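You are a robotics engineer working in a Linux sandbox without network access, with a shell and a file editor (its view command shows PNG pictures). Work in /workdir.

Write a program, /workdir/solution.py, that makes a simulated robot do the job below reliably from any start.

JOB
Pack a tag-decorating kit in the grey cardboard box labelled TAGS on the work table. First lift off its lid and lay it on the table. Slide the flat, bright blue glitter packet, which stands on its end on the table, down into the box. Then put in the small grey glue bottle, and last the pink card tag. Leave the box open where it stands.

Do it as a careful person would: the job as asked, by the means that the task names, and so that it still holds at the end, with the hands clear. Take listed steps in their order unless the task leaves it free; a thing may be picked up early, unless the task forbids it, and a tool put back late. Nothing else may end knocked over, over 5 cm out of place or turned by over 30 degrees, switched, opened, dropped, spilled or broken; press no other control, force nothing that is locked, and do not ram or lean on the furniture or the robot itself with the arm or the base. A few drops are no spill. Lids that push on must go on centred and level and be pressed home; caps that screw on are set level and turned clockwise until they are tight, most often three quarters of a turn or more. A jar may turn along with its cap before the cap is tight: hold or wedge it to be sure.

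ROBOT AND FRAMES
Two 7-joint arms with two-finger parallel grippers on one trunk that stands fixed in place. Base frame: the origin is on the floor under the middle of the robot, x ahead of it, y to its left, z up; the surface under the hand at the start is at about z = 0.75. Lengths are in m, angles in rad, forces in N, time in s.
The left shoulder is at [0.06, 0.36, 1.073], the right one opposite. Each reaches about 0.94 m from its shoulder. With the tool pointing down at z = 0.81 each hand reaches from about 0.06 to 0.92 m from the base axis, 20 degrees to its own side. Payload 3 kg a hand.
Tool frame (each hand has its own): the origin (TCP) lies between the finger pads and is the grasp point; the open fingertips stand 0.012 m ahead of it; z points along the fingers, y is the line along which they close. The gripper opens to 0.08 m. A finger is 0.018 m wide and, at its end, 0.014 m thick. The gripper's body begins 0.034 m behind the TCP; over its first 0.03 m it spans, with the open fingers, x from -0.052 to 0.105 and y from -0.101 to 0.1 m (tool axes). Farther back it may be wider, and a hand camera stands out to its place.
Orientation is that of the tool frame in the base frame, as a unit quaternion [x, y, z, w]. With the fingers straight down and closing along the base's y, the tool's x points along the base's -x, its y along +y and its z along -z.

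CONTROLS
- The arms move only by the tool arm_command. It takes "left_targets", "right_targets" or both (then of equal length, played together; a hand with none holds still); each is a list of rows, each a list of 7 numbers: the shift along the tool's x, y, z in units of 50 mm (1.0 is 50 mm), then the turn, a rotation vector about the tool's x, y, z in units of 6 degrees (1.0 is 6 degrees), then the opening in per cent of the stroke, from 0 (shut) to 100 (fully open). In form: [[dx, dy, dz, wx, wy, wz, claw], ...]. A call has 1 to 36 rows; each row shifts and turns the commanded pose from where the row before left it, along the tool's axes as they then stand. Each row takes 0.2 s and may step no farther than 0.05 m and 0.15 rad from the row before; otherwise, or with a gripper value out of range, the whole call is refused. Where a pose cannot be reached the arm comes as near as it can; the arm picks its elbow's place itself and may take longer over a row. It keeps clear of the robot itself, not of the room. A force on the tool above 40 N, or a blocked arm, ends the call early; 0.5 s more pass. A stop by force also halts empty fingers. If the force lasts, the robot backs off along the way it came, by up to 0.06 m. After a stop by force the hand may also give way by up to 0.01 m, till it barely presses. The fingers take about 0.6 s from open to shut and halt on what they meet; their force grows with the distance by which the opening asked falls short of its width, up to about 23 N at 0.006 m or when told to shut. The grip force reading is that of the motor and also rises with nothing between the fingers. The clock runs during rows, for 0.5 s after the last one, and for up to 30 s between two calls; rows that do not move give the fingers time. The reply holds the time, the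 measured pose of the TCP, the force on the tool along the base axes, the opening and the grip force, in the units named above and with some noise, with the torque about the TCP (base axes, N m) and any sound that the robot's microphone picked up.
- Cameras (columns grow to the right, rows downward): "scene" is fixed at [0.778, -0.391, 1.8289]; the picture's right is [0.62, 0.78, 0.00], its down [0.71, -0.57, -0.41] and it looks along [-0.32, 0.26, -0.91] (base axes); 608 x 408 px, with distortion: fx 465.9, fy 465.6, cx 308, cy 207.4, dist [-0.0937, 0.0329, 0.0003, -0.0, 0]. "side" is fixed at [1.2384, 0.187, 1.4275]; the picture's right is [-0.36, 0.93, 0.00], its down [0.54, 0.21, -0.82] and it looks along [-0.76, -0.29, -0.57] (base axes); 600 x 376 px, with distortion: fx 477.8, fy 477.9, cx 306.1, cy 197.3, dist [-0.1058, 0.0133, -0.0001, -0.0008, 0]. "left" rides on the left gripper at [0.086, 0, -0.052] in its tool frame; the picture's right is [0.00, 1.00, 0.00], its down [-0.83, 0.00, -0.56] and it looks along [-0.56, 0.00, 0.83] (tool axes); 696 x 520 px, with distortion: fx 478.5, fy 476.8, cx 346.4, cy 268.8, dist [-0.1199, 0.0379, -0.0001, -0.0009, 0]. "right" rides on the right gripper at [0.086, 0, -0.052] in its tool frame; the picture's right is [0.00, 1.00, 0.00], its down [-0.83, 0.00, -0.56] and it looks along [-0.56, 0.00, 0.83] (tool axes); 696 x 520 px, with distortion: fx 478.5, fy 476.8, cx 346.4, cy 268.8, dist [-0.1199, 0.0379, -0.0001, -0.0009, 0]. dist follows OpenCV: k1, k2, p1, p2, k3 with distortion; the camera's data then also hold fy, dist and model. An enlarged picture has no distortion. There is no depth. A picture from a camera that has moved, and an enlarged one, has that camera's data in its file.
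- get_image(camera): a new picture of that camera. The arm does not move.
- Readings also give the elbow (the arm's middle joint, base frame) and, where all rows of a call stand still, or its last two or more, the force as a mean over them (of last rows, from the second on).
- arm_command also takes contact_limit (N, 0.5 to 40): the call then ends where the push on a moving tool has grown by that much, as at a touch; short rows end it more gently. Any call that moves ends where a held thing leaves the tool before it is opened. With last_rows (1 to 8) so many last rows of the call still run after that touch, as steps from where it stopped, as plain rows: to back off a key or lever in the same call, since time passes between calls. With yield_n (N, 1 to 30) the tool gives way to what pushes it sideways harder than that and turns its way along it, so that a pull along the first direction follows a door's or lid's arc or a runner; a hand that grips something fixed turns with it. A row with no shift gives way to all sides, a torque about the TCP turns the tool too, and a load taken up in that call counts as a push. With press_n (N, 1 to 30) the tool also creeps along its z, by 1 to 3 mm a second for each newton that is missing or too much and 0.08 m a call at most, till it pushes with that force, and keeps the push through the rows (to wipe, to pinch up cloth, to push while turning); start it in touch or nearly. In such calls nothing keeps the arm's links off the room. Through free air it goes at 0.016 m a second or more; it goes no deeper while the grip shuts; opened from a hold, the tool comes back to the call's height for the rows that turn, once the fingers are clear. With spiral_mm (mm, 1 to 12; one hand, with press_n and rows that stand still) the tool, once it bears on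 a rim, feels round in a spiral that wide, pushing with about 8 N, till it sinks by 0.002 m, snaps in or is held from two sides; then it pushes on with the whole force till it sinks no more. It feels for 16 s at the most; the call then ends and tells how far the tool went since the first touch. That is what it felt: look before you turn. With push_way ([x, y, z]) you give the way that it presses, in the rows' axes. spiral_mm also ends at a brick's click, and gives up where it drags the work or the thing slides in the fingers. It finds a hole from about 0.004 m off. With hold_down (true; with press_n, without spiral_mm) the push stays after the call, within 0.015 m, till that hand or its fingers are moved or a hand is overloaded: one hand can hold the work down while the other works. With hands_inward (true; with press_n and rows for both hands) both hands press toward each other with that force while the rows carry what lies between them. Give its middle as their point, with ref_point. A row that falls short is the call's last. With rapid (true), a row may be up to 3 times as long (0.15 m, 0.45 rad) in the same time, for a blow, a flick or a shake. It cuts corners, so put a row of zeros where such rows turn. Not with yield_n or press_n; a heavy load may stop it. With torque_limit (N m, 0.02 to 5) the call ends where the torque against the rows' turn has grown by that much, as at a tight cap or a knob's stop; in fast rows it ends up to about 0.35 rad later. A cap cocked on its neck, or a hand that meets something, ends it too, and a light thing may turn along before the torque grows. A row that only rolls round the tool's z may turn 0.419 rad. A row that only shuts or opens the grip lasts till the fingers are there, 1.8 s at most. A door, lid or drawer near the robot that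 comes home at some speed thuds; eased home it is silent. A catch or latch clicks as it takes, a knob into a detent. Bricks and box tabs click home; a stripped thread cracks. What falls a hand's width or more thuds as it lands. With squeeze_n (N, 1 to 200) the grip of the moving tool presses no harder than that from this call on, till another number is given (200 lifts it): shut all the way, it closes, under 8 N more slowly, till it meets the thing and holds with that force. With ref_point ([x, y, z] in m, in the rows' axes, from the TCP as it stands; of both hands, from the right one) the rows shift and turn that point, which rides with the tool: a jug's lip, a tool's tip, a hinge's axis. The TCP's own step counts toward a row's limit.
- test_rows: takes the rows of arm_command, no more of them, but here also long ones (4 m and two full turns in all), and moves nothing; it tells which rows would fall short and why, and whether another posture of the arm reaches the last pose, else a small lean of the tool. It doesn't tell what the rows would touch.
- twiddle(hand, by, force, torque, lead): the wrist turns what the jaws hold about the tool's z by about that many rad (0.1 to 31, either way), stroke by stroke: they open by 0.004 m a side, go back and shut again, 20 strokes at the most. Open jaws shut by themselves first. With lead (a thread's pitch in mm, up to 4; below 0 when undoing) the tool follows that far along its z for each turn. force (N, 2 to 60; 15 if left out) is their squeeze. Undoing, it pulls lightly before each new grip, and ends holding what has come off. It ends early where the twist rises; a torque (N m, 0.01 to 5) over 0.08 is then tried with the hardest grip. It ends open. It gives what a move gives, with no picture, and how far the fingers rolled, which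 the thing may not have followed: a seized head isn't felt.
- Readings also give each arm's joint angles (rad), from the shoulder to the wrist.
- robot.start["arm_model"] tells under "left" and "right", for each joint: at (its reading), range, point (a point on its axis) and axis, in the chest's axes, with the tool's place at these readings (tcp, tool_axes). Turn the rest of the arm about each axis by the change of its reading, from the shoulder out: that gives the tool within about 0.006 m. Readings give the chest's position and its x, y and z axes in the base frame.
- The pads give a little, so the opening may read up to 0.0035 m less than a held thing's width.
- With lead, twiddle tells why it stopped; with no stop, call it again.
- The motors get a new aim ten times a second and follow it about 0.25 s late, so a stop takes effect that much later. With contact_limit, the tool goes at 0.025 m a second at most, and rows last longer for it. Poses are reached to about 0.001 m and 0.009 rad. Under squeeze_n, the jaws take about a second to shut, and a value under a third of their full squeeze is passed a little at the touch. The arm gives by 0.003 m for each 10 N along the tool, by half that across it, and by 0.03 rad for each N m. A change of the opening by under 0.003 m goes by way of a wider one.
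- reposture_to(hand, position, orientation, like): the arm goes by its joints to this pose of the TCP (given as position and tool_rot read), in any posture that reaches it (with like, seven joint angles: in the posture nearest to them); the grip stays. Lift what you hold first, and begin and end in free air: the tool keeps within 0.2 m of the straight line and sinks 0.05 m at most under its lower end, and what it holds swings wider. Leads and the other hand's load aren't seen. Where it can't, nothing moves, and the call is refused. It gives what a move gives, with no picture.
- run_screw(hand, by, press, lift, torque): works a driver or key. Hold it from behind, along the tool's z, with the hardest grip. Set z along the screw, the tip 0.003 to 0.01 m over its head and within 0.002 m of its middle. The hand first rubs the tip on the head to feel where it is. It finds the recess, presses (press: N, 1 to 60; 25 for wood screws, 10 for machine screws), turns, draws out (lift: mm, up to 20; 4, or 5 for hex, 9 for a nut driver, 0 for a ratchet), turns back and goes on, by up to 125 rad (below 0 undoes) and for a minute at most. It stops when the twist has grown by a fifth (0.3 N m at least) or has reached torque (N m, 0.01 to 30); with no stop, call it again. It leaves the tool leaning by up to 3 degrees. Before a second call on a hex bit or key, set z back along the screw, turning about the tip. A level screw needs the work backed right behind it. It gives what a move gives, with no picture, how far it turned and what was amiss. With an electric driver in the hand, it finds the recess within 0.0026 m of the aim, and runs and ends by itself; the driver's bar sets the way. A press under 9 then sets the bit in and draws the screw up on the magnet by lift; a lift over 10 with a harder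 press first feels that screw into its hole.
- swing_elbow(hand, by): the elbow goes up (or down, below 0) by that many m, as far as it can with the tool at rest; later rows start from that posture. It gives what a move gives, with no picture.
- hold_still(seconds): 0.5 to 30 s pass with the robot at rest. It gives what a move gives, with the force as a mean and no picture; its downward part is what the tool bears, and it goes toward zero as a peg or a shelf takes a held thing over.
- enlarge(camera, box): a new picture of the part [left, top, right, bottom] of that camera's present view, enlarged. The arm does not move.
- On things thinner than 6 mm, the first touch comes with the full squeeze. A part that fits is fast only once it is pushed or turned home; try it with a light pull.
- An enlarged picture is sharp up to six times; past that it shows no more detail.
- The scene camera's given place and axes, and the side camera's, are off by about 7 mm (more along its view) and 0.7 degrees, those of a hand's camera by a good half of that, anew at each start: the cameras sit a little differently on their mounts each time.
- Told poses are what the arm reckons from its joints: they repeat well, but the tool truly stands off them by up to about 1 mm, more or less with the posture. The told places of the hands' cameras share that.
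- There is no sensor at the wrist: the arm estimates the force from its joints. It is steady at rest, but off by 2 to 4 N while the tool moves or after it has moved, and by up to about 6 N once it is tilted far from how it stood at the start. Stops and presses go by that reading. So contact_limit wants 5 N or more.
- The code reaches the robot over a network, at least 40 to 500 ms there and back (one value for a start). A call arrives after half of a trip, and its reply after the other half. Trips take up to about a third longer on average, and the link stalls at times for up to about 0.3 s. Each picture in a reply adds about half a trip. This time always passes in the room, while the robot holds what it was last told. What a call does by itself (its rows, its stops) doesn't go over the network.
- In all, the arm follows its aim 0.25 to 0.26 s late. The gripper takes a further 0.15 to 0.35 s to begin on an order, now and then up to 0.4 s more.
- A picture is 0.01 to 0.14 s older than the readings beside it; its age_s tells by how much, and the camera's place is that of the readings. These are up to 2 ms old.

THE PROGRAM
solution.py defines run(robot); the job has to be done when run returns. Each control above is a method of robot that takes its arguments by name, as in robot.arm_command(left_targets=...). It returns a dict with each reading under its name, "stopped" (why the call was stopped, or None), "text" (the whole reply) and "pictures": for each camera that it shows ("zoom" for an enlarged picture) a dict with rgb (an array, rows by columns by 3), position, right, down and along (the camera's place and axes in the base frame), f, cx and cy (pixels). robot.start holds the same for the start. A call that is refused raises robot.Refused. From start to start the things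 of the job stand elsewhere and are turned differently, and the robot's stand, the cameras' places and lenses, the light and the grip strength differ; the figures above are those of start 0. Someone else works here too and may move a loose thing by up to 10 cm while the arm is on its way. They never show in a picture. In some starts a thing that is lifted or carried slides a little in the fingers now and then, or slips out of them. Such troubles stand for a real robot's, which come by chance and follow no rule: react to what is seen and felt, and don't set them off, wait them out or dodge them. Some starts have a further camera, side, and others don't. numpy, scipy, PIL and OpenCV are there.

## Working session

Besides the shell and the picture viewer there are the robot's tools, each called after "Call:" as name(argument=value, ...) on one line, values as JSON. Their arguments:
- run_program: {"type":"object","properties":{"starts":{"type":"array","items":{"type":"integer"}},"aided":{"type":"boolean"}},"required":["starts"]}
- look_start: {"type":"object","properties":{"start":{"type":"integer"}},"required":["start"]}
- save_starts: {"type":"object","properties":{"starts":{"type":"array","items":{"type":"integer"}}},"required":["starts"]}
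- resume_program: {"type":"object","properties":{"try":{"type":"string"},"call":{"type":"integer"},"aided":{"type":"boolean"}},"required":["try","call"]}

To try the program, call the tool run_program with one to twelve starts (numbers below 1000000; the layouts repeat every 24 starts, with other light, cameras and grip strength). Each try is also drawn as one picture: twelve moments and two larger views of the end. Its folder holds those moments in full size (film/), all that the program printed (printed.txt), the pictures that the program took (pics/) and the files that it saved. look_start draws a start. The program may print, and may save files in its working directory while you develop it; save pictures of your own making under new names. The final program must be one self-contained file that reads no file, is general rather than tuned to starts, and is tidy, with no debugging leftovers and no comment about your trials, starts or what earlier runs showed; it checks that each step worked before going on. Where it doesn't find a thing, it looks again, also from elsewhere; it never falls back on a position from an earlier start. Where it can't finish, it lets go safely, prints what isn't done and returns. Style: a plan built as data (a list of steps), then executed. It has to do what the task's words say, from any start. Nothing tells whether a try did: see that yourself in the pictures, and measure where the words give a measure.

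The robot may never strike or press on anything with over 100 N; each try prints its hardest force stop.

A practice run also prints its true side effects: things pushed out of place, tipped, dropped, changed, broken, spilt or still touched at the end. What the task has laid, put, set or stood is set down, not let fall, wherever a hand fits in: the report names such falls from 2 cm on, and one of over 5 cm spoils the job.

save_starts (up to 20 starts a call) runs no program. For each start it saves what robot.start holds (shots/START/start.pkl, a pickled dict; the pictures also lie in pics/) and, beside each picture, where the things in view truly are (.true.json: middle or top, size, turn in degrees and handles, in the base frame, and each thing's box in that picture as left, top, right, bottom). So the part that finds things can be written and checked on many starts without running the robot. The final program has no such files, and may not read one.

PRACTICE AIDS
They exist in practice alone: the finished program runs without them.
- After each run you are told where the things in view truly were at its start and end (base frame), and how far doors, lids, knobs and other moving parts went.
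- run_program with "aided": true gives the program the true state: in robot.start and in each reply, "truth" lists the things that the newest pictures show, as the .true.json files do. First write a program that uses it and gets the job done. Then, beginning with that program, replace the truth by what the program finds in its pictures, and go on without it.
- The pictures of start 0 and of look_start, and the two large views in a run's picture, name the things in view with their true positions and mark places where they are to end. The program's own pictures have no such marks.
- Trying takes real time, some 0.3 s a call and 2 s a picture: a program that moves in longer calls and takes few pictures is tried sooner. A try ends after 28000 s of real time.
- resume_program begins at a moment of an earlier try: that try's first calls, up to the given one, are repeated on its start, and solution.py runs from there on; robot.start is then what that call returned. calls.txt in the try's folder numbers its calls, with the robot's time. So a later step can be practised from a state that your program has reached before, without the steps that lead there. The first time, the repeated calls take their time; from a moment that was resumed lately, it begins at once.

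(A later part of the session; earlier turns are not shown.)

```bash
cd /workdir && cat src/d_steps.py
```

```text
class Job:
    """Everything that the steps share."""

    def __init__(self, robot):
        self.arms = Arms(robot)
        self.scene = Scene(robot, self.arms)
        self.packed = {}  # pose of each packed thing in the box's frame


def cheapest(options, complaint, accept=lambda choice: True, tries=12):
    """The accepted choice of least cost among (cost, choice) pairs."""
    for cost, choice in sorted(options, key=lambda option: option[0])[:tries]:
        if np.isfinite(cost) and accept(choice):
            return choice
    raise Trouble(complaint)


# ---------------------------------------------------------------- looking over the table

THINGS = (SHUT_BOX, TAG, PACKET, BOTTLE)


def survey(job):
    scene, views = job.scene, []
    for stations in SWEEPS:
        views += scene.sweep(stations)
        for camera in scene.cameras.values():
            learn_cast(camera, [view for view in views if view.camera is camera])
        marks = [(shape, guess) for shape in (SHUT_BOX, TAG) for guess in scene.guesses(views, shape)]
        scene.poses = dict(reversed(marks))
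        for hand, camera in scene.cameras.items():
            for shape, guess in sorted(marks, key=lambda mark: (mark[1] is not scene.poses[mark[0]],
                                                                abs(mark[1][1, 3] - SHOULDER[hand][1]))):
                if camera.mount.any() or scene.calibrate(hand, shape, guess):
                    break
        if all(camera.mount.any() for camera in scene.cameras.values()):
            break
    else:
        raise Trouble("neither the box nor the tag is seen well")
    for shape in THINGS:
        scene.locate(shape, views)
    scene.table = Table(scene.views, [apply(pose, cuboid(shape.half + 0.008)) for shape, pose in scene.obstacles()])


def surveyed(job):
    return job.scene.table is not None and all(shape in job.scene.poses for shape in THINGS)


# ---------------------------------------------------------------- the lid
# It is wider than a gripper opens, so it is clamped between the fingertips of both hands. A hold is
# [x, y, z of the lid's middle, bearing of the left hand, half span, left tilt, right tilt].

LID_OPENING = 0.044
LID_CONTACT = vec(-0.009, 0, FINGERTIP)
LID_PRELOAD = 0.003
LID_BEARINGS = (30 * DEG, 150 * DEG)
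LID_TILTS = vec(18, 25, 32, 40, 48, 56) * DEG
LID_CARRY = TABLE + 0.22


def holding(hold, hand):
    outward = hold[3] + (np.pi if hand == "right" else 0)
    pose = tool((0, 0, 0), outward + np.pi, -hold[5 + HANDS.index(hand)])
    return shifted(pose, hold[:3] + hold[4] * heading(outward) - apply(pose, LID_CONTACT))


def changed(hold, wider=0.0, higher=0.0):
    return hold + vec(0, 0, higher, 0, wider, 0, 0)


def hold_paths(*holds):
    return {hand: [holding(hold, hand) for hold in holds] for hand in HANDS}


def lid_pose(hold):
    return frame(hold[:3], UP * (hold[3] + (0 if hold[4] > LID.half[:2].mean() else np.pi / 2)))


def lid_hold_at(box, quarter, tilts):
    """The hold across the lid's length or, a quarter turn on, across its width."""
    axis = (bearing(box[:3, 0]) + quarter * np.pi / 2) % np.pi
    return vec(*apply(box, LID_SEAT), axis, LID.half[quarter], *tilts)


def lid_pickups(scene):
    """Ways to take hold of the lid, with their costs."""
    box, points = scene.poses[SHUT_BOX], hand_points(LID_OPENING)

    def cost(hand, quarter, tilt):
        hold = lid_hold_at(box, quarter, (tilt, tilt))
        poses = [holding(changed(hold, wider, higher), hand) for wider, higher in ((0, 0), (0.02, 0), (0, 0.08))]
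        gap = min(scene.gap(apply(pose, points), SHUT_BOX) for pose in poses)
        return max(strain(hand, pose) for pose in poses) + tightness(gap, 0.006, 0.02) + tilt

    for quarter, tilts in itertools.product((0, 1), itertools.product(LID_TILTS, repeat=2)):
        hold = lid_hold_at(box, quarter, tilts)
        if LID_BEARINGS[0] <= hold[3] <= LID_BEARINGS[1]:
            yield sum(cost(hand, quarter, tilt) for hand, tilt in zip(HANDS, tilts)) + 0.5 * quarter, hold


def lid_place_cost(scene, hold, pickup):
    """How poor a place for the lid is: it wants bare wood, room for both hands and a free way for the tag."""
    table, pose = scene.table, lid_pose(hold)
    rim = apply(pose, LID_RIM)
    cost = (tightness(table.inside(rim).min(), 0.012, 0.04) + tightness(table.room(rim).min(), 0.006, 0.02)
            + tightness(scene.gap(rim), 0.015, 0.06) + 0.5 * abs(hold[3] - pickup[3]))
    if not np.isfinite(cost) or scene.gap(hold[None, :3]) < LID.half[1]:
        return np.inf
    for hand in HANDS:
        grip = holding(changed(hold, 0.008), hand)
        points = apply(grip, LID_HAND)
        cost += strain(hand, grip) + tightness(scene.gap(points, TAG), 0.016, 0.04)
        cost += 3 * (table.room(points[points[:, 2] < TABLE + 0.04]).min() < 0.008)
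    tag = place(scene.poses[TAG])
    ways = (np.linspace(tag, table.spot(STAGING, across), 20) for across in (0.05, 0.1, 0.15, 0.2, 0.25))
    return cost + 3 * min(ramp(min(LID.distance(pose, way).min(), scene.gap(way[-1:], TAG, BOTTLE, PACKET)), 0.08, 0.02)
                          for way in ways)


LID_RIM = shell((*LID.half[:2], 0), (0, 0, -0.008), pitch=0.012)
LID_HAND = hand_points(LID_OPENING)


def lid_places(scene, pickup):
    for inside, across, axis in itertools.product(np.arange(0.06, 0.4, 0.02), np.arange(-0.36, 0.37, 0.02),
                                                  np.linspace(*LID_BEARINGS, 9)):
        middle = scene.table.spot(inside, across) + UP * LID.half[2]
        hold = vec(*middle, axis, pickup[4], LID_TILTS[0], LID_TILTS[0])
        yield lid_place_cost(scene, hold, pickup), hold


def carry(start, end):
    """Holds in short steps from one to the other, at the height of carrying."""
    start, end = (changed(hold, higher=LID_CARRY - hold[2]) for hold in (start, end))
    count = max(np.linalg.norm((end - start)[:3]) / 0.015, abs(end - start)[3:].max() / 0.04)
    return np.linspace(start, end, int(count) + 2)


def lid_place(job, pickup, lead_in):
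    """The best place for the lid that both arms can carry it to."""
    def reachable(hold):
        way = carry(pickup, hold)
        return (all(np.isfinite(strain(hand, holding(step, hand))) for step in way for hand in HANDS)
                and job.arms.can_follow(hold_paths(*lead_in, *way[np.linspace(0, len(way) - 1, 5).astype(int)], hold)))
    return cheapest(lid_places(job.scene, pickup), "there is no room for the lid", reachable, tries=40)


def straddle_lid(job):
    """Bring the hands to either side of the lid; gives the hold and the place for the lid."""
    arms, scene = job.arms, job.scene
    for _ in range(3):
        arms.park(*HANDS)
        arms.claw.update(dict.fromkeys(HANDS, LID_OPENING))
        hold = cheapest(lid_pickups(scene), "the lid is out of reach",
                        lambda hold: arms.can_follow(hold_paths(changed(hold, 0.06, 0.14), hold)), tries=30)
        above = changed(hold, 0.06, 0.14)
        goal = lid_place(job, hold, [above, hold])
        arms.move({hand: [overhead(hand, holding(above, hand))] for hand in HANDS})
        for higher, guard in ((0.05, {}), (0, dict(contact_limit=12))):
            arms.move(hold_paths(changed(hold, 0.02, higher)), **guard)
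            if not scene.follow([scene.snap(hand) for hand in HANDS], SHUT_BOX):
                raise Trouble("the box is no longer where it was")
            before, hold = hold, lid_hold_at(scene.poses[SHUT_BOX], int(hold[4] < LID.half[0]), hold[5:])
            if np.linalg.norm((hold - before)[:3]) > 0.01 or abs(hold[3] - before[3]) > 5 * DEG:
                break
        else:
            return hold, goal
    raise Trouble("the box keeps moving")


def clamp_lid(arms, hold):
    """Close both hands on the lid until they are felt to press; gives the preload."""
    def squeeze():
        return (arms.force("left") - arms.force("right")) @ heading(hold[3]) / 2
    arms.move(hold_paths(changed(hold, 0.008)), step=0.01)
    arms.move(hold_paths(changed(hold, 0.004)), step=0.002)
    loose = squeeze()
    for preload in LID_PRELOAD + vec(0, 0.001, 0.002):
        arms.move(hold_paths(changed(hold, -preload)), step=0.002, braced=True)
        if squeeze() - loose > 6:
            return preload
    raise Trouble("the lid is not felt between the hands")


def lay_lid(job):
    arms, scene = job.arms, job.scene
    hold, goal = straddle_lid(job)
    preload = clamp_lid(arms, hold)

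    def bring(*holds, step=0.02):
        arms.move(hold_paths(*(changed(hold, -preload) for hold in holds)), step=step, braced=True)
    bring(changed(hold, higher=0.03), step=0.005)
    scene.poses[BOX] = scene.poses.pop(SHUT_BOX)
    for _ in range(3):
        way = carry(hold, goal)
        bring(*way)
        hold = way[-1]
        lid = apply(lid_pose(hold), cuboid(LID.half + 0.003))
        views = [scene.snap(hand).without([lid]) for hand in HANDS]
        for shape in (BOX, PACKET, BOTTLE, TAG):
            if apart(scene.poses[shape], lid_pose(goal)) < 0.35:
                scene.follow(views, shape)
        if np.isfinite(lid_place_cost(scene, goal, hold)):
            break
        goal = lid_place(job, hold, [])
    bring(changed(goal, higher=0.02))
    bring(goal, step=0.004)
    scene.poses[LID] = lid_pose(goal)
    arms.move(hold_paths(changed(goal, 0.012, 0.002)), step=0.004)
    arms.move(hold_paths(changed(goal, 0.012, 0.05), changed(goal, 0.02, 0.2), changed(goal, 0.06, 0.28)), step=0.03)


def lid_lies(job):
    scene = job.scene
    if LID in scene.poses and scene.inspect(LID, scene.poses[LID]):
        return True
    scene.poses.pop(LID, None)
    if BOX in scene.poses:
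        box = scene.poses.pop(BOX)
        view = scene.look(scene.nearer_hand(place(box)), place(box))
        shut = fit([view], SHUT_BOX, box).merit > fit([view], BOX, box).merit
        scene.poses[SHUT_BOX if shut else BOX] = box
    if SHUT_BOX in scene.poses:
        scene.locate(SHUT_BOX)
        return False
    scene.locate(LID)
    return True


# ---------------------------------------------------------------- putting things into the box
# The packet stands across the box toward one end; the bottle and the tag share the other end.

BOX_FLOOR, BOX_RIM, BOX_WALL = TABLE + 0.004, TABLE + 2 * BOX.half[2], 0.003
SLOTS = {PACKET: (-0.021, 0, 90), BOTTLE: (0.033, 0.018, 90), TAG: (0.036, -0.005, 0)}  # along, across, degrees


@dataclass(eq=False)
class Load:
    """A thing in a hand: its pose in the tool frame and its width between the fingers."""
    shape: Shape
    pose: np.ndarray
    width: float


def slots(job, shape):
    """Where the thing may stand in the box's frame, given what is in there already."""
    along, across, turn = SLOTS[shape]
    ends = [-np.sign(job.packed[PACKET][0, 3])] if PACKET in job.packed else (-1, 1)
    sides = [np.sign(job.packed[BOTTLE][1, 3])] if BOTTLE in job.packed else (-1, 1)
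    height = BOX_FLOOR + shape.half[2] - TABLE - BOX.half[2]
    return [frame((along * end, across * side, height), UP * (turn + half) * DEG) @ frame(turn=(0, flip, 0))
            for end, side, half, flip in itertools.product(ends, sides, (0, 180), (0, np.pi))]


def stowings(job, hand, load):
    """Tool poses that stand the held thing in the box, with their costs."""
    box = job.scene.poses[BOX]
    for slot in slots(job, load.shape):
        pose = box @ slot @ inverse(load.pose)
        if abs(load.pose[1, 1]) > 0.9 and pose[2, 2] < -np.cos((25 if load.shape is TAG else 10) * DEG):
            cost = max(strain(hand, pose), strain(hand, shifted(pose, UP * 0.15)))
            change = stance(hand, pose) - stance(hand, job.arms.aim[hand])
            yield cost + 0.1 * abs(change[3]) + 2 * min(np.hypot(*change[:2]), 0.05), (slot, pose)


def stowing_cost(job, hand, load):
    return min((cost for cost, _ in stowings(job, hand, load)), default=np.inf)


SAGGED = vec(1e-4, 1e-4, 0.004, 0.001, 0.001, 0.003)
SWIVELLED = vec(0.006, 0.001, 0.004, 0.01, 0.15, 0.02)


def see_load(job, hand, view):
    """Measure how the thing sits in the fingers; tells whether it was seen. It may have sagged or swivelled."""
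    load, grip = job.arms.load[hand], job.arms.pose(hand)
    best = fit([view], load.shape, grip @ load.pose, SAGGED)
    for turn, slip in itertools.product(vec(0, -8, 8, -20, 20, -35, 35) * DEG, (0, 0.008)):
        if best.match > 0.85:
            break
        sighting = fit([view], load.shape, grip @ frame((0, 0, slip), (0, turn, 0)) @ load.pose, SWIVELLED, grip)
        best = sighting if sighting.match > best.match + 0.15 and sighting.good else best
    if best.good:
        load.pose = inverse(grip) @ best.pose
    return best.good


def line_up(job, hand, aside):
    """Hold the thing just over its place in the box, going by a look at both; gives the slot and the final pose."""
    arms, scene = job.arms, job.scene
    load = arms.load[hand]
    for looks in range(6):
        slot, pose = cheapest(stowings(job, hand, load), f"the {load.shape.name} cannot be put in as it is held")
        above = shifted(pose, UP * (BOX_RIM - BOX_FLOOR + 0.015) + aside * scene.poses[BOX][:3, 1])
        if looks and apart(arms.pose(hand), above) < 0.003 and angle_between(arms.pose(hand), above) < 2 * DEG:
            arms.trim(hand, above)
            return slot, pose
        arms.travel(hand, above)
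        view = scene.snap(hand)
        if load.shape is not TAG:
            see_load(job, hand, view)
        held = apply(arms.pose(hand) @ load.pose, cuboid(load.shape.half + 0.002))
        if not scene.follow([view.without([held])], BOX):
            scene.locate(BOX)
    raise Trouble(f"the {load.shape.name} does not line up with the box")


def stow(job, hand):
    """Lower the held thing into the box until it stands or the hand meets the rim, and let go."""
    arms = job.arms
    load = arms.load[hand]
    for aside in (0, 0.002, -0.002, 0.004, -0.004):
        slot, pose = line_up(job, hand, aside)
        over_rim = apply(pose, PALM[abs(PALM[:, 1]) < BOX.half[0] + 0.02])[:, 2].min() - BOX_RIM
        way = arms.pose(hand)[2, 3] - pose[2, 3] + min(over_rim, 0)
        left = arms.feel(hand, -UP * (way + 0.003))
        if not arms.load[hand]:
            raise Trouble(f"the {load.shape.name} slipped out of the fingers")
        if left < 0.012:
            break
        arms.shift(hand, UP * (way + 0.003 - left), step=0.01)
    else:
        raise Trouble(f"the {load.shape.name} catches on the way in")
    arms.ease(hand)
    let_go(job, hand, load.width + 0.005)
    job.packed[load.shape] = slot


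def let_go(job, hand, opening):
    arms = job.arms
    arms.load[hand] = None
    arms.grip(hand, min(opening, STROKE))
    arms.shift(hand, -0.07 * arms.aim[hand][:3, 2], step=0.01)


def in_box(job, shape):
    """Look down into the box for the thing."""
    scene = job.scene
    if shape in scene.poses or any(job.arms.load.values()):
        return False
    for turn, aside in ((0, 0), (80, 0.025), (-80, -0.025)):
< truncated lines 344-470 >
...0])[:20]:
        for turn in (turn for tip in tips for turn in turns(12, 2 * np.pi, tip)):
            rest = load.shape.resting(spot, turn)
            pose = rest @ inverse(load.pose)
            if pose[2, 2] < -0.3 and np.isfinite(cost + strain(hand, pose)):
                body = apply(pose, points)
                room = min(scene.gap(body, load.shape), body[:, 2].min() - TABLE)
                yield cost + strain(hand, pose) + tightness(room, 0.006, 0.03), rest


def set_down(job, hand):
    """Stand the held thing on a free spot of the table."""
    arms, scene = job.arms, job.scene
    load = arms.load[hand]

    def over(rest, height):
        return shifted(rest @ inverse(load.pose), UP * height)
    arms.park(OTHER[hand])
    rest = cheapest(rests(job, hand, load), f"there is no place to set the {load.shape.name} down",
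                    lambda rest: arms.can_follow({hand: arms.route(hand, over(rest, 0))}), tries=30)
    arms.travel(hand, over(rest, 0.04))
    if load.shape is not TAG:
        see_load(job, hand, scene.snap(hand))
        arms.move({hand: [over(rest, 0.015)]}, step=0.01, turn=0.06)
    arms.feel(hand, -UP * (arms.pose(hand)[2, 3] - over(rest, -0.004)[2, 3]), limit=5)
    let_go(job, hand, load.width + 0.02)
    scene.poses[load.shape] = rest


def pack(job, shape):
    if shape not in job.scene.poses:
        job.scene.locate(shape)
    for _ in range(3):
        hand = fetch(job, shape)
        if np.isfinite(stowing_cost(job, hand, job.arms.load[hand])):
            return stow(job, hand)
        set_down(job, hand)
        job.scene.locate(shape)
    raise Trouble(f"no grasp brings the {shape.name} to the box")


# ---------------------------------------------------------------- the tag
# It lies too flat to be gripped and would buckle between the jaws, so the fingertips slide it until one end
# juts over the table's edge, where it is pinched by its faces.

STAGING, BRINK = 0.066, 0.021  # the tag's middle from the edge: before the last stroke, and after it
PINCH_ROLL = 56 * DEG
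TAG_RIM = shell((TAG.half[0], 0, TAG.half[2]), pitch=0.02)
DRAG_CELL = 4


@dataclass(eq=False)
class Berth:
    """A place along the table's edge where a hand can pinch the tag, and how the tag has to be turned there."""
    hand: str
    across: float
    skew: float


BERTHS = [Berth(hand, -SIDE[hand] * across, -SIDE[hand] * 25 * DEG * (across > 0.17))
          for hand in HANDS for across in np.arange(-0.1, 0.31, 0.05)]


@dataclass(eq=False)
class Stroke:
    hand: str
    press: np.ndarray
    opening: float
    middle: np.ndarray
    shift: np.ndarray
    turn: float

    def motion(self, share):
        return shifted(about(self.middle, UP * self.turn * share), self.shift * share)


def tag_axis(scene):
    """The bearing of the tag's length, away from the robot."""
    return scene.table.inward + wrap(bearing(scene.poses[TAG][:3, 2]) - scene.table.inward, np.pi)


def drag_tolls(scene, points):
    """What it costs, by the metre, to slide the tag through these places."""
    room = np.min([scene.table.room(points), scene.table.inside(points) + 0.025]
                  + [shape.distance(pose, points) - 0.015 * (shape is BOX) for shape, pose in scene.obstacles(TAG)], 0)
    return 1 + 6 * ramp(room, 0.085, 0.035) + 60 * ramp(room, 0.035, 0.025)


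def drag_costs(scene, goal):
    """A function that gives the cost of the best way from a place to the goal."""
    grid = Table.GRID[::DRAG_CELL, ::DRAG_CELL]
    toll = drag_tolls(scene, grid) * DRAG_CELL * Table.CELL
    distance = np.linalg.norm(grid - goal, axis=-1)
    cost = np.where(distance < 0.015, distance, 1e3)
    for _ in range(120):
        for way in itertools.product((-1, 0, 1), repeat=2):
            cost = np.minimum(cost, np.roll(cost, way, (0, 1)) + toll * np.hypot(*way))
    return lambda point: scene.table.lookup(cost, point[None], DRAG_CELL)[0]


def pinch_path(hand, middle, axis):
    """From over the table down to the end of a tag that lies along this bearing, one finger passing behind it."""
    yaw = axis - SIDE[hand] * np.pi / 2
    end = vec(*middle[:2], TABLE) - TAG.half[2] * heading(axis)
    grip = tool(end, yaw, 0, -SIDE[hand] * PINCH_ROLL) @ frame((0, 0, 0.003))
    return [tool((*(end + 0.1 * heading(axis))[:2], TRAVEL), yaw), shifted(grip, UP * 0.17), shifted(grip, UP * 0.06), grip]


def pinched_tag(reverse=False):
    return Load(TAG, frame((0, 0, TAG.half[2] + 0.001), (0, np.pi * reverse, 0)), 0.001)


def can_pinch(job, hand, middle, axis):
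    job.arms.park(OTHER[hand])
    path = pinch_path(hand, middle, axis)
    return job.arms.can_follow({hand: job.arms.route(hand, path[0]) + path[1:]})


def choose_berth(job):
    scene, table = job.scene, job.scene.table
    to_tag = drag_costs(scene, vec(*place(scene.poses[TAG])[:2], TABLE))
    options = []
    for berth in BERTHS:
        way = np.linspace(table.spot(STAGING, berth.across), table.spot(BRINK, berth.across), 5)
        points = apply(pinch_path(berth.hand, way[-1], table.inward + berth.skew)[-1], hand_points(STROKE))
        room = tightness(scene.gap(way, TAG), 0.04, 0.11) + tightness(scene.gap(points, TAG), 0.01, 0.04)
        effort = 0.3 * stowing_cost(job, berth.hand, pinched_tag()) + abs(berth.across + 0.1 * SIDE[berth.hand])
        options.append((to_tag(way[0]) + room + effort, berth))
    return cheapest(options, "there is no free stretch of the table's edge", tries=len(BERTHS),
                    accept=lambda berth: can_pinch(job, berth.hand, table.spot(BRINK, berth.across), table.inward + berth.skew))


def tag_moves(scene, berth):
    """Shifts and turns that bring the tag nearer to the edge, the best first."""
    table = scene.table
    skew = wrap(tag_axis(scene) - table.inward - berth.skew, np.pi)
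    middle, staging = vec(*place(scene.poses[TAG])[:2], TABLE), table.spot(STAGING, berth.across)
    to_goal = drag_costs(scene, staging)
    shifts = [length * heading(way) for length in (0.04, 0.08, 0.12) for way in np.arange(0, 360, 15) * DEG]
    shifts += [np.zeros(3)] + [staging - middle] * int(np.linalg.norm(staging - middle) < 0.14)
    moves = []
    for shift, turn in itertools.product(shifts, (-skew, -skew / 2, 0) if abs(skew) > 8 * DEG else (0,)):
        passage = drag_tolls(scene, np.linspace(middle, middle + shift, 8)).mean() * np.linalg.norm(shift)
        if turn or np.linalg.norm(shift) > 0.01:
            moves.append((to_goal(middle + shift) + 0.5 * passage + 0.3 * abs(skew + turn), shift, turn))
    aside = abs((middle - staging) @ heading(table.inward + np.pi / 2))
    if abs(skew) < 10 * DEG and aside < 0.025 and table.inside(middle) < 0.13:
        moves.append((-1, table.spot(BRINK, berth.across) - middle, 0))
    return [move[1:] for move in sorted(moves, key=lambda move: move[0])]


def strokes(job, shift, turn):
    """Ways to make this move with the fingertips, with their costs. Only spread fingers can turn the tag."""
    scene, table = job.scene, job.scene.table
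    tag = scene.poses[TAG]
    middle, axis = vec(*place(tag)[:2], TABLE), bearing(tag[:3, 2])
    shares = np.linspace(0, 1, 6)
    presses = [(0, 0.068, 0, axis + side * np.pi / 2) for side in (-1, 1)]
    if not turn:
        presses += [(0.1 + 5 * abs(offset) + 0.1 * abs(np.sin(yaw)), 0.016, offset, axis + yaw)
                    for offset in (0, -0.012, 0.012, -0.022, 0.022) for yaw in np.arange(0, 360, 30) * DEG]
    for cost, opening, offset, yaw in presses:
        press = tool(middle + offset * heading(axis) + FINGERTIP * UP, yaw)
        motions = [Stroke(None, press, opening, middle, shift, turn).motion(share) for share in shares]
        rims = [apply(motion @ tag, TAG_RIM) for motion in motions]
        rooms = [min(scene.gap(rim, TAG), table.room(rim).min()) for rim in rims]
        if min(rooms) < min(rooms[0] - 0.001, 0.008):
            return
        poses = [motion @ press for motion in motions]
        tips = apply(poses[-1], np.vstack(fingers(opening))[[0, 2, 6, 8, 63, 65, 69, 71]])
        cost += tightness(table.inside(tips).min(), 0.003, 0.015)
        cost += tightness(min(scene.gap(apply(pose, hand_points(opening)), TAG) for pose in poses), 0.005, 0.025)
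        for hand in HANDS if np.isfinite(cost) else ():
            effort = max(strain(hand, pose) for pose in poses) + 0.2 * min(apart(job.arms.aim[hand], press), 0.5)
            if abs(stance(hand, poses[-1])[3] - stance(hand, press)[3] - turn) < 0.1:
                yield cost + 0.5 * effort, Stroke(hand, press, opening, middle, shift, turn)


def next_stroke(job, berth):
    for shift, turn in tag_moves(job.scene, berth)[:80]:
        cost, stroke = min(strokes(job, shift, turn), key=lambda option: option[0], default=(np.inf, None))
        if np.isfinite(cost):
            return stroke
    raise Trouble("the tag cannot be slid from where it is")


def drag(job, stroke):
    """Press the fingertips on the tag and make the stroke, unless the tag turns out to lie elsewhere."""
    arms, scene, hand = job.arms, job.scene, stroke.hand
    before = scene.poses[TAG]
    arms.claw[hand] = stroke.opening
    arms.travel(hand, shifted(stroke.press, UP * 0.025))
    if not scene.follow([scene.snap(hand)], TAG):
        return scene.locate(TAG)
    if apart(before, scene.poses[TAG]) > 0.005 or angle_between(before, scene.poses[TAG]) > 5 * DEG:
        return
    press = scene.poses[TAG] @ inverse(before) @ stroke.press
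    arms.trim(hand, shifted(press, UP * 0.02), within=0.001)
    if not 0.001 < arms.feel(hand, -UP * 0.026, limit=5) < 0.014:
        raise Trouble("the fingertips did not come down on the tag")
    press[2, 3] = arms.pose(hand)[2, 3]
    count = int(max(np.linalg.norm(stroke.shift) / 0.0045, abs(stroke.turn) / 0.038)) + 2
    path = [press] * 3 + [stroke.motion(share) @ press for share in np.linspace(0, 1, count)]
    arms.send({hand: path}, step=0.006, turn=0.05, press_n=10)
    moved = arms.pose(hand) @ inverse(press) @ scene.poses[TAG]
    scene.poses[TAG] = TAG.resting(place(moved), frame(turn=UP * (bearing(moved[:3, 2]) - bearing(before[:3, 2]))) @ before)
    arms.move({hand: [shifted(arms.aim[hand], UP * height) for height in (0.004, 0.008, 0.1)]}, step=0.025)
    if not scene.follow([scene.snap(hand)], TAG):
        scene.locate(TAG)


def slide_to_edge(job):
    """Slide the tag until it juts over the edge; gives the hand that is to pinch it."""
    scene, table = job.scene, job.scene.table
    berth = choose_berth(job)
    for _ in range(16):
        middle, axis = place(scene.poses[TAG]), tag_axis(scene)
        jutting = table.inside(middle) < BRINK + 0.005 and abs(axis - table.inward) < 35 * DEG
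        if jutting and can_pinch(job, berth.hand, middle, axis):
            return berth.hand
        drag(job, next_stroke(job, berth))
    raise Trouble("the tag does not get to the table's edge")


def pinch(job, hand):
    """Take the jutting end of the tag between the pads and lift it off the table."""
    arms, scene = job.arms, job.scene
    before = scene.poses[TAG]
    axis = tag_axis(scene)
    entry, above, hover, grip = pinch_path(hand, place(before), axis)
    arms.claw[hand] = STROKE
    arms.travel(hand, entry)
    arms.move({hand: [above, hover]}, step=0.03)
    if not scene.follow([scene.snap(hand)], TAG) or apart(before, scene.poses[TAG]) > 0.008:
        arms.move({hand: [above, entry]})
        raise Trouble("the tag is no longer at the edge")
    arms.move({hand: [grip]}, contact_limit=12)
    arms.trim(hand, grip, within=0.001)
    arms.grip(hand, 0.032)
    arms.grip(hand, 0, squeeze_n=4)
    for height in (0.01, 0.025, 0.05, 0.09):  # the jaws close further as the tag swings into line with them
        arms.send({hand: [shifted(grip, height * (UP + 0.05 * heading(axis)))]}, step=0.005)
    arms.grip(hand, 0, squeeze_n=200)
    arms.load[hand] = pinched_tag(reverse=before[:3, 2] @ heading(axis) < 0)
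    del scene.poses[TAG]
    arms.move({hand: [shifted(grip, 0.15 * UP + 0.08 * heading(axis)), entry]}, step=0.03, turn=0.1)


def show_tag(job, hand):
    """Let the other hand's camera measure how the tag hangs; the hand's own camera sees only its edge."""
    arms, scene, other = job.arms, job.scene, OTHER[hand]
    x, y, _ = place(scene.poses[BOX])
    grip = tool((np.clip(x, scene.table.edge + 0.12, 0.6), np.clip(y, -0.25, 0.25), TRAVEL + 0.01), 0)
    arms.travel(hand, grip)
    for turn in (0, 25 * DEG):
        viewer = tool((0, 0, 0), -SIDE[other] * (np.pi / 2 - turn), -36 * DEG)
        viewer = shifted(viewer, apply(grip, (0, 0, 0.05)) - apply(viewer, CAMERA_AT + 0.34 * CAMERA_WAY))
        arms.travel(other, viewer, alone=False)
        view = scene.snap(other).without(apply(arms.pose(hand), body) for body in (PALM, *fingers(0, 0.003)))
        if see_load(job, hand, view):
            return
    arms.load[hand] = None
    raise Trouble("the tag is not in the fingers")


def pack_tag(job):
    job.scene.locate(TAG)
    hand = slide_to_edge(job)
    pinch(job, hand)
    show_tag(job, hand)
    stow(job, hand)


# ---------------------------------------------------------------- the plan

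@dataclass
class Step:
    title: str
    act: Callable
    check: Callable
    tries: int = 4


PLAN = [
    Step("find the things on the table", survey, surveyed, tries=3),
    Step("lay the lid on the table", lay_lid, lid_lies),
    Step("slide the glitter packet into the box", lambda job: pack(job, PACKET), lambda job: in_box(job, PACKET)),
    Step("put the glue bottle into the box", lambda job: pack(job, BOTTLE), lambda job: in_box(job, BOTTLE)),
    Step("put the card tag into the box", pack_tag, lambda job: in_box(job, TAG), tries=5),
]


def free_hands(job):
    """Set down whatever is still held, and raise both hands clear of the things."""
    arms = job.arms
    for hand in HANDS:
        load = arms.load[hand]
        if load and (load.shape is TAG or arms.opening(hand) > 0.004):
            set_down(job, hand)
        arms.load[hand] = None
    for hand in HANDS:
        if arms.aim[hand][2, 3] < GUARDED:
            arms.send({hand: [overhead(hand, arms.aim[hand])]}, step=0.02)
        arms.claw[hand] = STROKE


def attempt(robot, job, action):
    """Run an action; gives its result, or None if it met trouble."""
    try:
        return action(job)
    except (Trouble, robot.Refused) as trouble:
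        print("Trouble:", trouble)
        return None


def carry_out(robot, job, step):
    for _ in range(step.tries):
        attempt(robot, job, step.act)
        attempt(robot, job, free_hands)
        if attempt(robot, job, step.check):
            return True
    return False


def run(robot):
    job = Job(robot)
    for index, step in enumerate(PLAN):
        if not carry_out(robot, job, step):
            print("Not done:", "; ".join(left.title for left in PLAN[index:]))
            break
        print("Done:", step.title)
    attempt(robot, job, free_hands)
    attempt(robot, job, lambda job: job.arms.park(*HANDS))
```

```bash
cd /workdir && sed -n 335,475p src/d_steps.py
```

```text
    arms.shift(hand, -0.07 * arms.aim[hand][:3, 2], step=0.01)


def in_box(job, shape):
    """Look down into the box for the thing."""
    scene = job.scene
    if shape in scene.poses or any(job.arms.load.values()):
        return False
    for turn, aside in ((0, 0), (80, 0.025), (-80, -0.025)):
        box = scene.poses[BOX]
        slot = job.packed.get(shape, np.eye(4))
        spot = apply(box, (slot[0, 3], aside, BOX.half[2]))
        view = scene.look(scene.nearer_hand(spot), spot, turn * DEG, 0.22, 34 * DEG)
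        if not scene.follow([view], BOX):
            scene.locate(BOX)
            continue
        mouth = view.cover(apply(scene.poses[BOX], cuboid(vec(*BOX.half[:2] - 2 * BOX_WALL, 0), (0, 0, BOX.half[2]))))
        if shown_inside(view, shape, mouth):
            return True
    job.packed.pop(shape, None)
    return False


def shown_inside(view, shape, mouth):
    colour = view.colour("pale" if shape is BOTTLE else shape.colour)
    patch = cv2.morphologyEx(np.uint8((colour > 0.5) & mouth), cv2.MORPH_OPEN, np.ones((3, 3)))
    return patch.sum() > {PACKET: 3000, BOTTLE: 250, TAG: 300}[shape]


# ---------------------------------------------------------------- the packet and the bottle
# Each hold is a cost, the height and sideways offset of the grasp on the thing, and the hand's pitch to its axis.
# The slanted holds stand a fallen thing up or draw it away from a neighbour.

HOLDS = {
    PACKET: [(0, 0.0495, 0, 0), (0.3, 0.0545, 0, 0), (0.6, 0.0545, 0.015, 0), (0.6, 0.0545, -0.015, 0)]
            + [(1, 0.035, 0, pitch) for pitch in (-70, -45, -20, 20, 45, 70)],
    BOTTLE: [(0, 0.0445, 0, 0)] + [(1, 0.038, 0, pitch) for pitch in (-45, -25, 25, 45)]
            + [(1, -0.002, -0.005 * np.sign(pitch), pitch) for pitch in (-70, -45, 45, 70)],
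}
HOVER = 0.042


@dataclass(eq=False)
class Grasp:
    hand: str
    pose: np.ndarray
    opening: float
    load: Load

    @property
    def hover(self):
        return self.pose @ frame((0, 0, -HOVER))


def grips(shape, pose):
    """Tool poses that grasp the thing with the jaws closing level, as (cost, pose, load)."""
    spins = turns(24, 2 * np.pi) if shape is BOTTLE else turns(4, 2 * np.pi) + turns(4, 2 * np.pi, (np.pi, 0, 0))
    for spin, (cost, height, offset, pitch) in itertools.product(spins, HOLDS[shape]):
        grip = pose @ spin @ tool((offset, 0, height), 0, pitch * DEG)
        if abs(grip[2, 1]) < 0.1 and grip[2, 2] < -0.5:
            if shape is BOTTLE:
                yield cost, grip, Load(shape, inverse(grip) @ pose @ spin, 0.016 if height > 0.025 else 0.028)
            else:
                yield cost, grip, Load(shape, inverse(grip) @ pose, 2 * abs(spin[:3, 1]) @ shape.half)


def grasps(job, shape):
    """Grasps with their costs; one that cannot put the thing straight into the box costs more."""
    scene = job.scene
    pose = scene.poses[shape]
    for cost, grip, load in grips(shape, pose):
        cost += tightness(shape.distance(pose, apply(grip, HAND_BODY)).min(), 0.003, 0.006)
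        for hand in HANDS:
            effort = cost + max(strain(hand, grip), strain(hand, grip @ frame((0, 0, -HOVER))))
            if not np.isfinite(effort):
                continue
            effort += min(stowing_cost(job, hand, load), 4) + 0.1 * angle_between(grip, job.arms.aim[hand])
            for penalty, slack in ((0, 0.03), (0.3, 0.014)):
                grasp = Grasp(hand, grip, min(load.width + slack, STROKE), load)
                points = np.vstack([apply(at, hand_points(grasp.opening)) for at in (grip, grasp.hover)])
                room = tightness(scene.gap(points, shape, TAG), 0.003, 0.015)
                yield effort + penalty + room + tightness(points[:, 2].min() - TABLE, 0.0005, 0.003), grasp


def fetch(job, shape):
    """Pick the thing up; gives the hand that has it."""
    arms, scene = job.arms, job.scene

    def leads_on(grasp):
        onward = min(stowing_cost(job, grasp.hand, grasp.load),
                     min((cost for cost, _ in rests(job, grasp.hand, grasp.load)), default=np.inf))
        arms.park(OTHER[grasp.hand])
        return np.isfinite(onward) and arms.can_follow({grasp.hand: arms.route(grasp.hand, grasp.hover) + [grasp.pose]})

    for _ in range(4):
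        grasp = cheapest(grasps(job, shape), f"the {shape.name} cannot be grasped where it is", leads_on, tries=24)
        hand, before = grasp.hand, scene.poses[shape]
        arms.claw[hand] = grasp.opening
        arms.travel(hand, grasp.hover)
        if not scene.follow([scene.snap(hand)], shape):
            scene.locate(shape)
        elif apart(before, scene.poses[shape]) < 0.005 and angle_between(before, scene.poses[shape]) < 5 * DEG:
            break
    else:
        raise Trouble(f"the {shape.name} keeps moving")
    grasp.pose = scene.poses[shape] @ inverse(before) @ grasp.pose
    arms.trim(hand, grasp.hover)
    if arms.feel(hand, HOVER * grasp.pose[:3, 2], limit=8) > 0.005:
        raise Trouble(f"the fingers met something on their way to the {shape.name}")
    arms.grip(hand, 0)
    if abs(arms.opening(hand) + 0.0015 - grasp.load.width) > 0.005:
        let_go(job, hand, grasp.opening)
        raise Trouble(f"the fingers did not close on the {shape.name}")
    arms.load[hand] = grasp.load
    del scene.poses[shape]
    arms.shift(hand, UP * 0.03, step=0.01)
    return hand


def rests(job, hand, load):
    """Places and tool poses for standing the held thing on the table, with their costs."""
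    scene, table = job.scene, job.scene.table
    here, box = place(job.arms.aim[hand]), place(scene.poses[BOX])

    def spot_cost(spot):
        handy = min(sum(tightness(spare_reach(h, tool(at + 0.12 * UP, 0)), 0.02, 0.08) for at in (spot, box))
                    for h in HANDS)
        gap = min([shape.distance(pose, spot) for shape, pose in scene.obstacles(load.shape)])
        return (tightness(table.room(spot[None])[0], 0.05, 0.08) + tightness(gap, 0.06, 0.14) + min(handy, 3)
                + tightness(table.inside(spot), 0.06, 0.12) + tightness(spare_reach(hand, tool(spot, 0)), 0, 0.15)
                + np.linalg.norm(spot - here))

    spots = [table.spot(inside, across) for inside in np.arange(0.08, 0.3, 0.04) for across in np.arange(-0.56, 0.45, 0.04)]
    tips = [(50 * DEG * side + flip, 0, 0) for side in ((-1, 1) if load.shape is TAG else (0,)) for flip in (0, np.pi)]
    points = hand_points(min(load.width + 0.02, STROKE))
    for cost, spot in sorted(((spot_cost(spot), spot) for spot in spots), key=lambda pair: pair[0])[:20]:
        for turn in (turn for tip in tips for turn in turns(12, 2 * np.pi, tip)):
            rest = load.shape.resting(spot, turn)
            pose = rest @ inverse(load.pose)
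            if pose[2, 2] < -0.3 and np.isfinite(cost + strain(hand, pose)):
                body = apply(pose, points)
```

```bash
cd /workdir && cat dev/hook.py; grep -n "bottle" runs/019_start63/log.txt | cut -c1-200 | head -50; ls runs/019_start63 | head -50
```

```text
# ======== development hook (not part of the final program)
import time as _time, pickle as _pickle, traceback as _tb
np.set_printoptions(precision=3, suppress=True, linewidth=200)
_J = {}
_LOG = open('log.txt', 'w')
def _say(*a):
    j = _J.get('job'); print(f"[{j.arms.reading['time'] if j else 0:6.1f} c{_J.get('n',0)}]", *a, file=_LOG, flush=True)
def _fmt(p): return f"{place(p)*1000 if True else 0}".replace('\n','') + f" x{np.degrees(bearing(p[:3,0])):.1f} z{p[:3,2].round(2)}"
_NAMES = {'shut box':'grey tag box lid','box':'grey tag box','lid':'grey tag box lid','glitter packet':'blue glitter pack','glue bottle':'small glue bottle','card tag':'pink card tag'}
def _true(shape):
    t = _J.get('truth', {}).get(_NAMES[shape.name]); return '' if not t else f"TRUE {np.array(t['centre'])*1000} {t['yaw']} tilt {t.get('tilt')}"
class _Robot:
    def __init__(s, r): s.r = r; s.start = r.start; s.Refused = r.Refused
    def __getattr__(s, name):
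        def call(**k):
            out = getattr(s.r, name)(**k); _J['n'] = _J.get('n', 0) + 1
            for t in out.get('truth') or []: _J.setdefault('truth', {})[t['name']] = t
            if name == 'test_rows' and 'fall short' in out['text']: _say('   test:', out['text'][:260].replace('\n', ' '))
            if name == 'arm_command':
                for w in ('thud', 'click', 'crack', 'sound'):
                    if w in out['text']: _say('   SOUND', out['text'][max(0, out['text'].index(w)-60):][:160].replace('\n', ' ')); break
            return out
        return call
_send = Arms.send
def _send2(self, paths, step=0.04, turn=0.14, **o):
    r = _send(self, paths, step, turn, **o); o.pop('braced', 0)
    for h, p in paths.items():
        s = stance(h, self.pose(h))
        _say(f"  {h[0]} {(s[:3]*1000).round(1)} {np.degrees(s[3:]).round(1)} err {((place(self.pose(h))-place(p[-1]))*1000).round(1)} {np.degrees(angle_between(self.pose(h),p[-1])):.1f} F {self.force(h)} op {self.opening(h)}", o or '', (r or '')[:60], self.reading[h + '_wrist_torque'] if r else '')
    return r
Arms.send = _send2
_fit = fit
def fit(views, shape, pose, *a, **k):
    s = _fit(views, shape, pose, *a, **k); _J['last'] = s; return s
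_follow = Scene.follow
def _follow2(self, views, shape, guess=None, near=0.15):
    g = self.poses[shape] if guess is None else guess
    ok = _follow(self, views, shape, guess, near); p = self.poses[shape] if ok else g
    vs = [self.unblocked(v, shape, p) for v in views]; s = _fit(vs, shape, p, reaches=(3,))
    _say(f"follow {shape.name} {ok} m{s.match:.2f} s{s.seen:.2f} {(place(p)*1000).round(1)} x{np.degrees(bearing(p[:3,0])):.1f} up{p[2,2]:.0f} moved {apart(p,g)*1000:.1f}", _true(shape))
    if not ok or s.match < 0.8: _draw(vs[0], shape, p, 'weak')
    return ok
Scene.follow = _follow2
_cal = Scene.calibrate
def _cal2(self, hand, shape, guess):
    ok = _cal(self, hand, shape, guess); s = _J['last']; _say(f"calibrate {hand} {shape.name} {ok} m{s.match:.2f} s{s.seen:.2f} {(place(s.pose)*1000).round(1)}", _true(shape)); return ok
Scene.calibrate = _cal2
def _draw(v, sh, pose, tag):
    im = np.ascontiguousarray((v.rgb[:, :, ::-1] * (0.6 + 0.4 * v.open[..., None])).astype('u1'))
    p, m, n, f, fr = edges(v, sh, pose, 3 * v.doubt(sh, pose))
    for a, b, c in zip(v.project(apply(pose, p)), f, fr):
        if c: cv2.circle(im, tuple(int(x) for x in a.round()), 1, (0, 255, 0) if b else (0, 0, 255), -1)
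    cv2.imwrite(f"dbg_{_J['n']:03d}_{tag}_{sh.name.split()[-1]}.jpg", im)
_see = see_load
def see_load(job, hand, view):
    ok = _see(job, hand, view); l = job.arms.load[hand]; w = job.arms.pose(hand) @ l.pose; s = _fit([view], l.shape, w, SWIVELLED*1e-3, reaches=(3,))
    _say(f"load {l.shape.name} {ok} m{s.match:.2f} s{s.seen:.2f} in hand {(place(l.pose)*1000).round(1)} lean {np.degrees(np.arcsin(l.pose[:2,2])).round(1)} world {(place(w)*1000).round(1)}", _true(l.shape))
    _draw(view, l.shape, w, 'load'); return ok
_shown = shown_inside
def shown_inside(view, shape, mouth):
    c = view.colour("pale" if shape is BOTTLE else shape.colour); ok = _shown(view, shape, mouth)
    _say('inside', shape.name, ok, int(((c > 0.5) & mouth).sum()), _true(shape), _true(BOX))
    np.savez_compressed(f"in_{_J['n']:03d}_{shape.name.split()[-1]}.npz", rgb=view.rgb.astype('u1'), mouth=mouth, cast=view.camera.cast); return ok
def _wrap(name, show=lambda r: ''):
    f = globals()[name]
    def g(*a, **k):
        t = _time.process_time(); _say('>', name)
        try: r = f(*a, **k)
        except Trouble as e: _say('! Trouble in', name, str(e)[:200]); raise
        _say('<', name, show(r), f'cpu {_time.process_time()-t:.1f}'); return r
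    globals()[name] = g
_h = lambda h: np.append((h[:3]*1000).round(), [np.degrees(h[3]).round(), h[4]*1000, *np.degrees(h[5:])])
_wrap('straddle_lid', lambda r: (_h(r[0]), _h(r[1]))); _wrap('lid_place', _h); _wrap('clamp_lid', str)
for _n in ('fetch', 'choose_berth', 'slide_to_edge'): _wrap(_n, str)
for _n in ('set_down', 'stow', 'pinch', 'show_tag'): _wrap(_n)
_wrap('next_stroke', lambda s: f"{s.hand} op {s.opening} shift {(s.shift*1000).round()} turn {np.degrees(s.turn):.0f}")
_attempt = attempt
def attempt(robot, job, action):
    _J['job'] = job
    def act(job):
        try: return action(job)
        except (Trouble, robot.Refused) as e: _say('TROUBLE', str(e)[:300]); raise
    r = _attempt(robot, job, act)
    if action is survey and job.scene.table: _say('edge', job.scene.table.edge, np.degrees(job.scene.table.inward), [(c.mount*1000).round(1) for c in job.scene.cameras.values()]); cv2.imwrite('room.jpg', np.uint8(np.clip(job.scene.table.rooms*2500, 0, 255)))
    return r
_run = run
def run(robot):
    import io, contextlib
    buf = io.StringIO(); t = _time.time()
    try:
        with contextlib.redirect_stdout(buf): _run(_Robot(robot))
    except Exception: _say(_tb.format_exc()); print(_tb.format_exc()[-700:])
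    lines = buf.getvalue().splitlines()
    print(sum(l.startswith('Done') for l in lines), 'done;', ' | '.join(l[:110] for l in lines if not l.startswith('Done')), f"calls {_J['n']} sim {_J['job'].arms.reading['time']} real {_time.time()-t:.0f}")
24:[  61.4 c30] follow glue bottle True m0.97 s1.00 [521.6 -36.1 792.5] x0.4 up1 moved 0.8 TRUE [521. -36. 792.] 110.0 tilt 0
51:[  95.7 c48] follow glue bottle True m0.92 s0.37 [517.  -61.8 764. ] x-5.7 up0 moved 38.6 TRUE [521. -36. 792.] 110.0 tilt 0
90:[ 154.5 c75] ! Trouble in fetch the glue bottle cannot be grasped where it is
91:[ 154.5 c75] TROUBLE the glue bottle cannot be grasped where it is
93:[ 154.5 c75] ! Trouble in fetch the glue bottle cannot be grasped where it is
94:[ 154.5 c75] TROUBLE the glue bottle cannot be grasped where it is
96:[ 154.5 c75] ! Trouble in fetch the glue bottle cannot be grasped where it is
97:[ 154.5 c75] TROUBLE the glue bottle cannot be grasped where it is
99:[ 154.5 c75] ! Trouble in fetch the glue bottle cannot be grasped where it is
100:[ 154.5 c75] TROUBLE the glue bottle cannot be grasped where it is
calls.txt
dbg_068_load_packet.jpg
film
film.png
in_075_packet.npz
log.txt
pics
printed.txt
room.jpg
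solution.py
```

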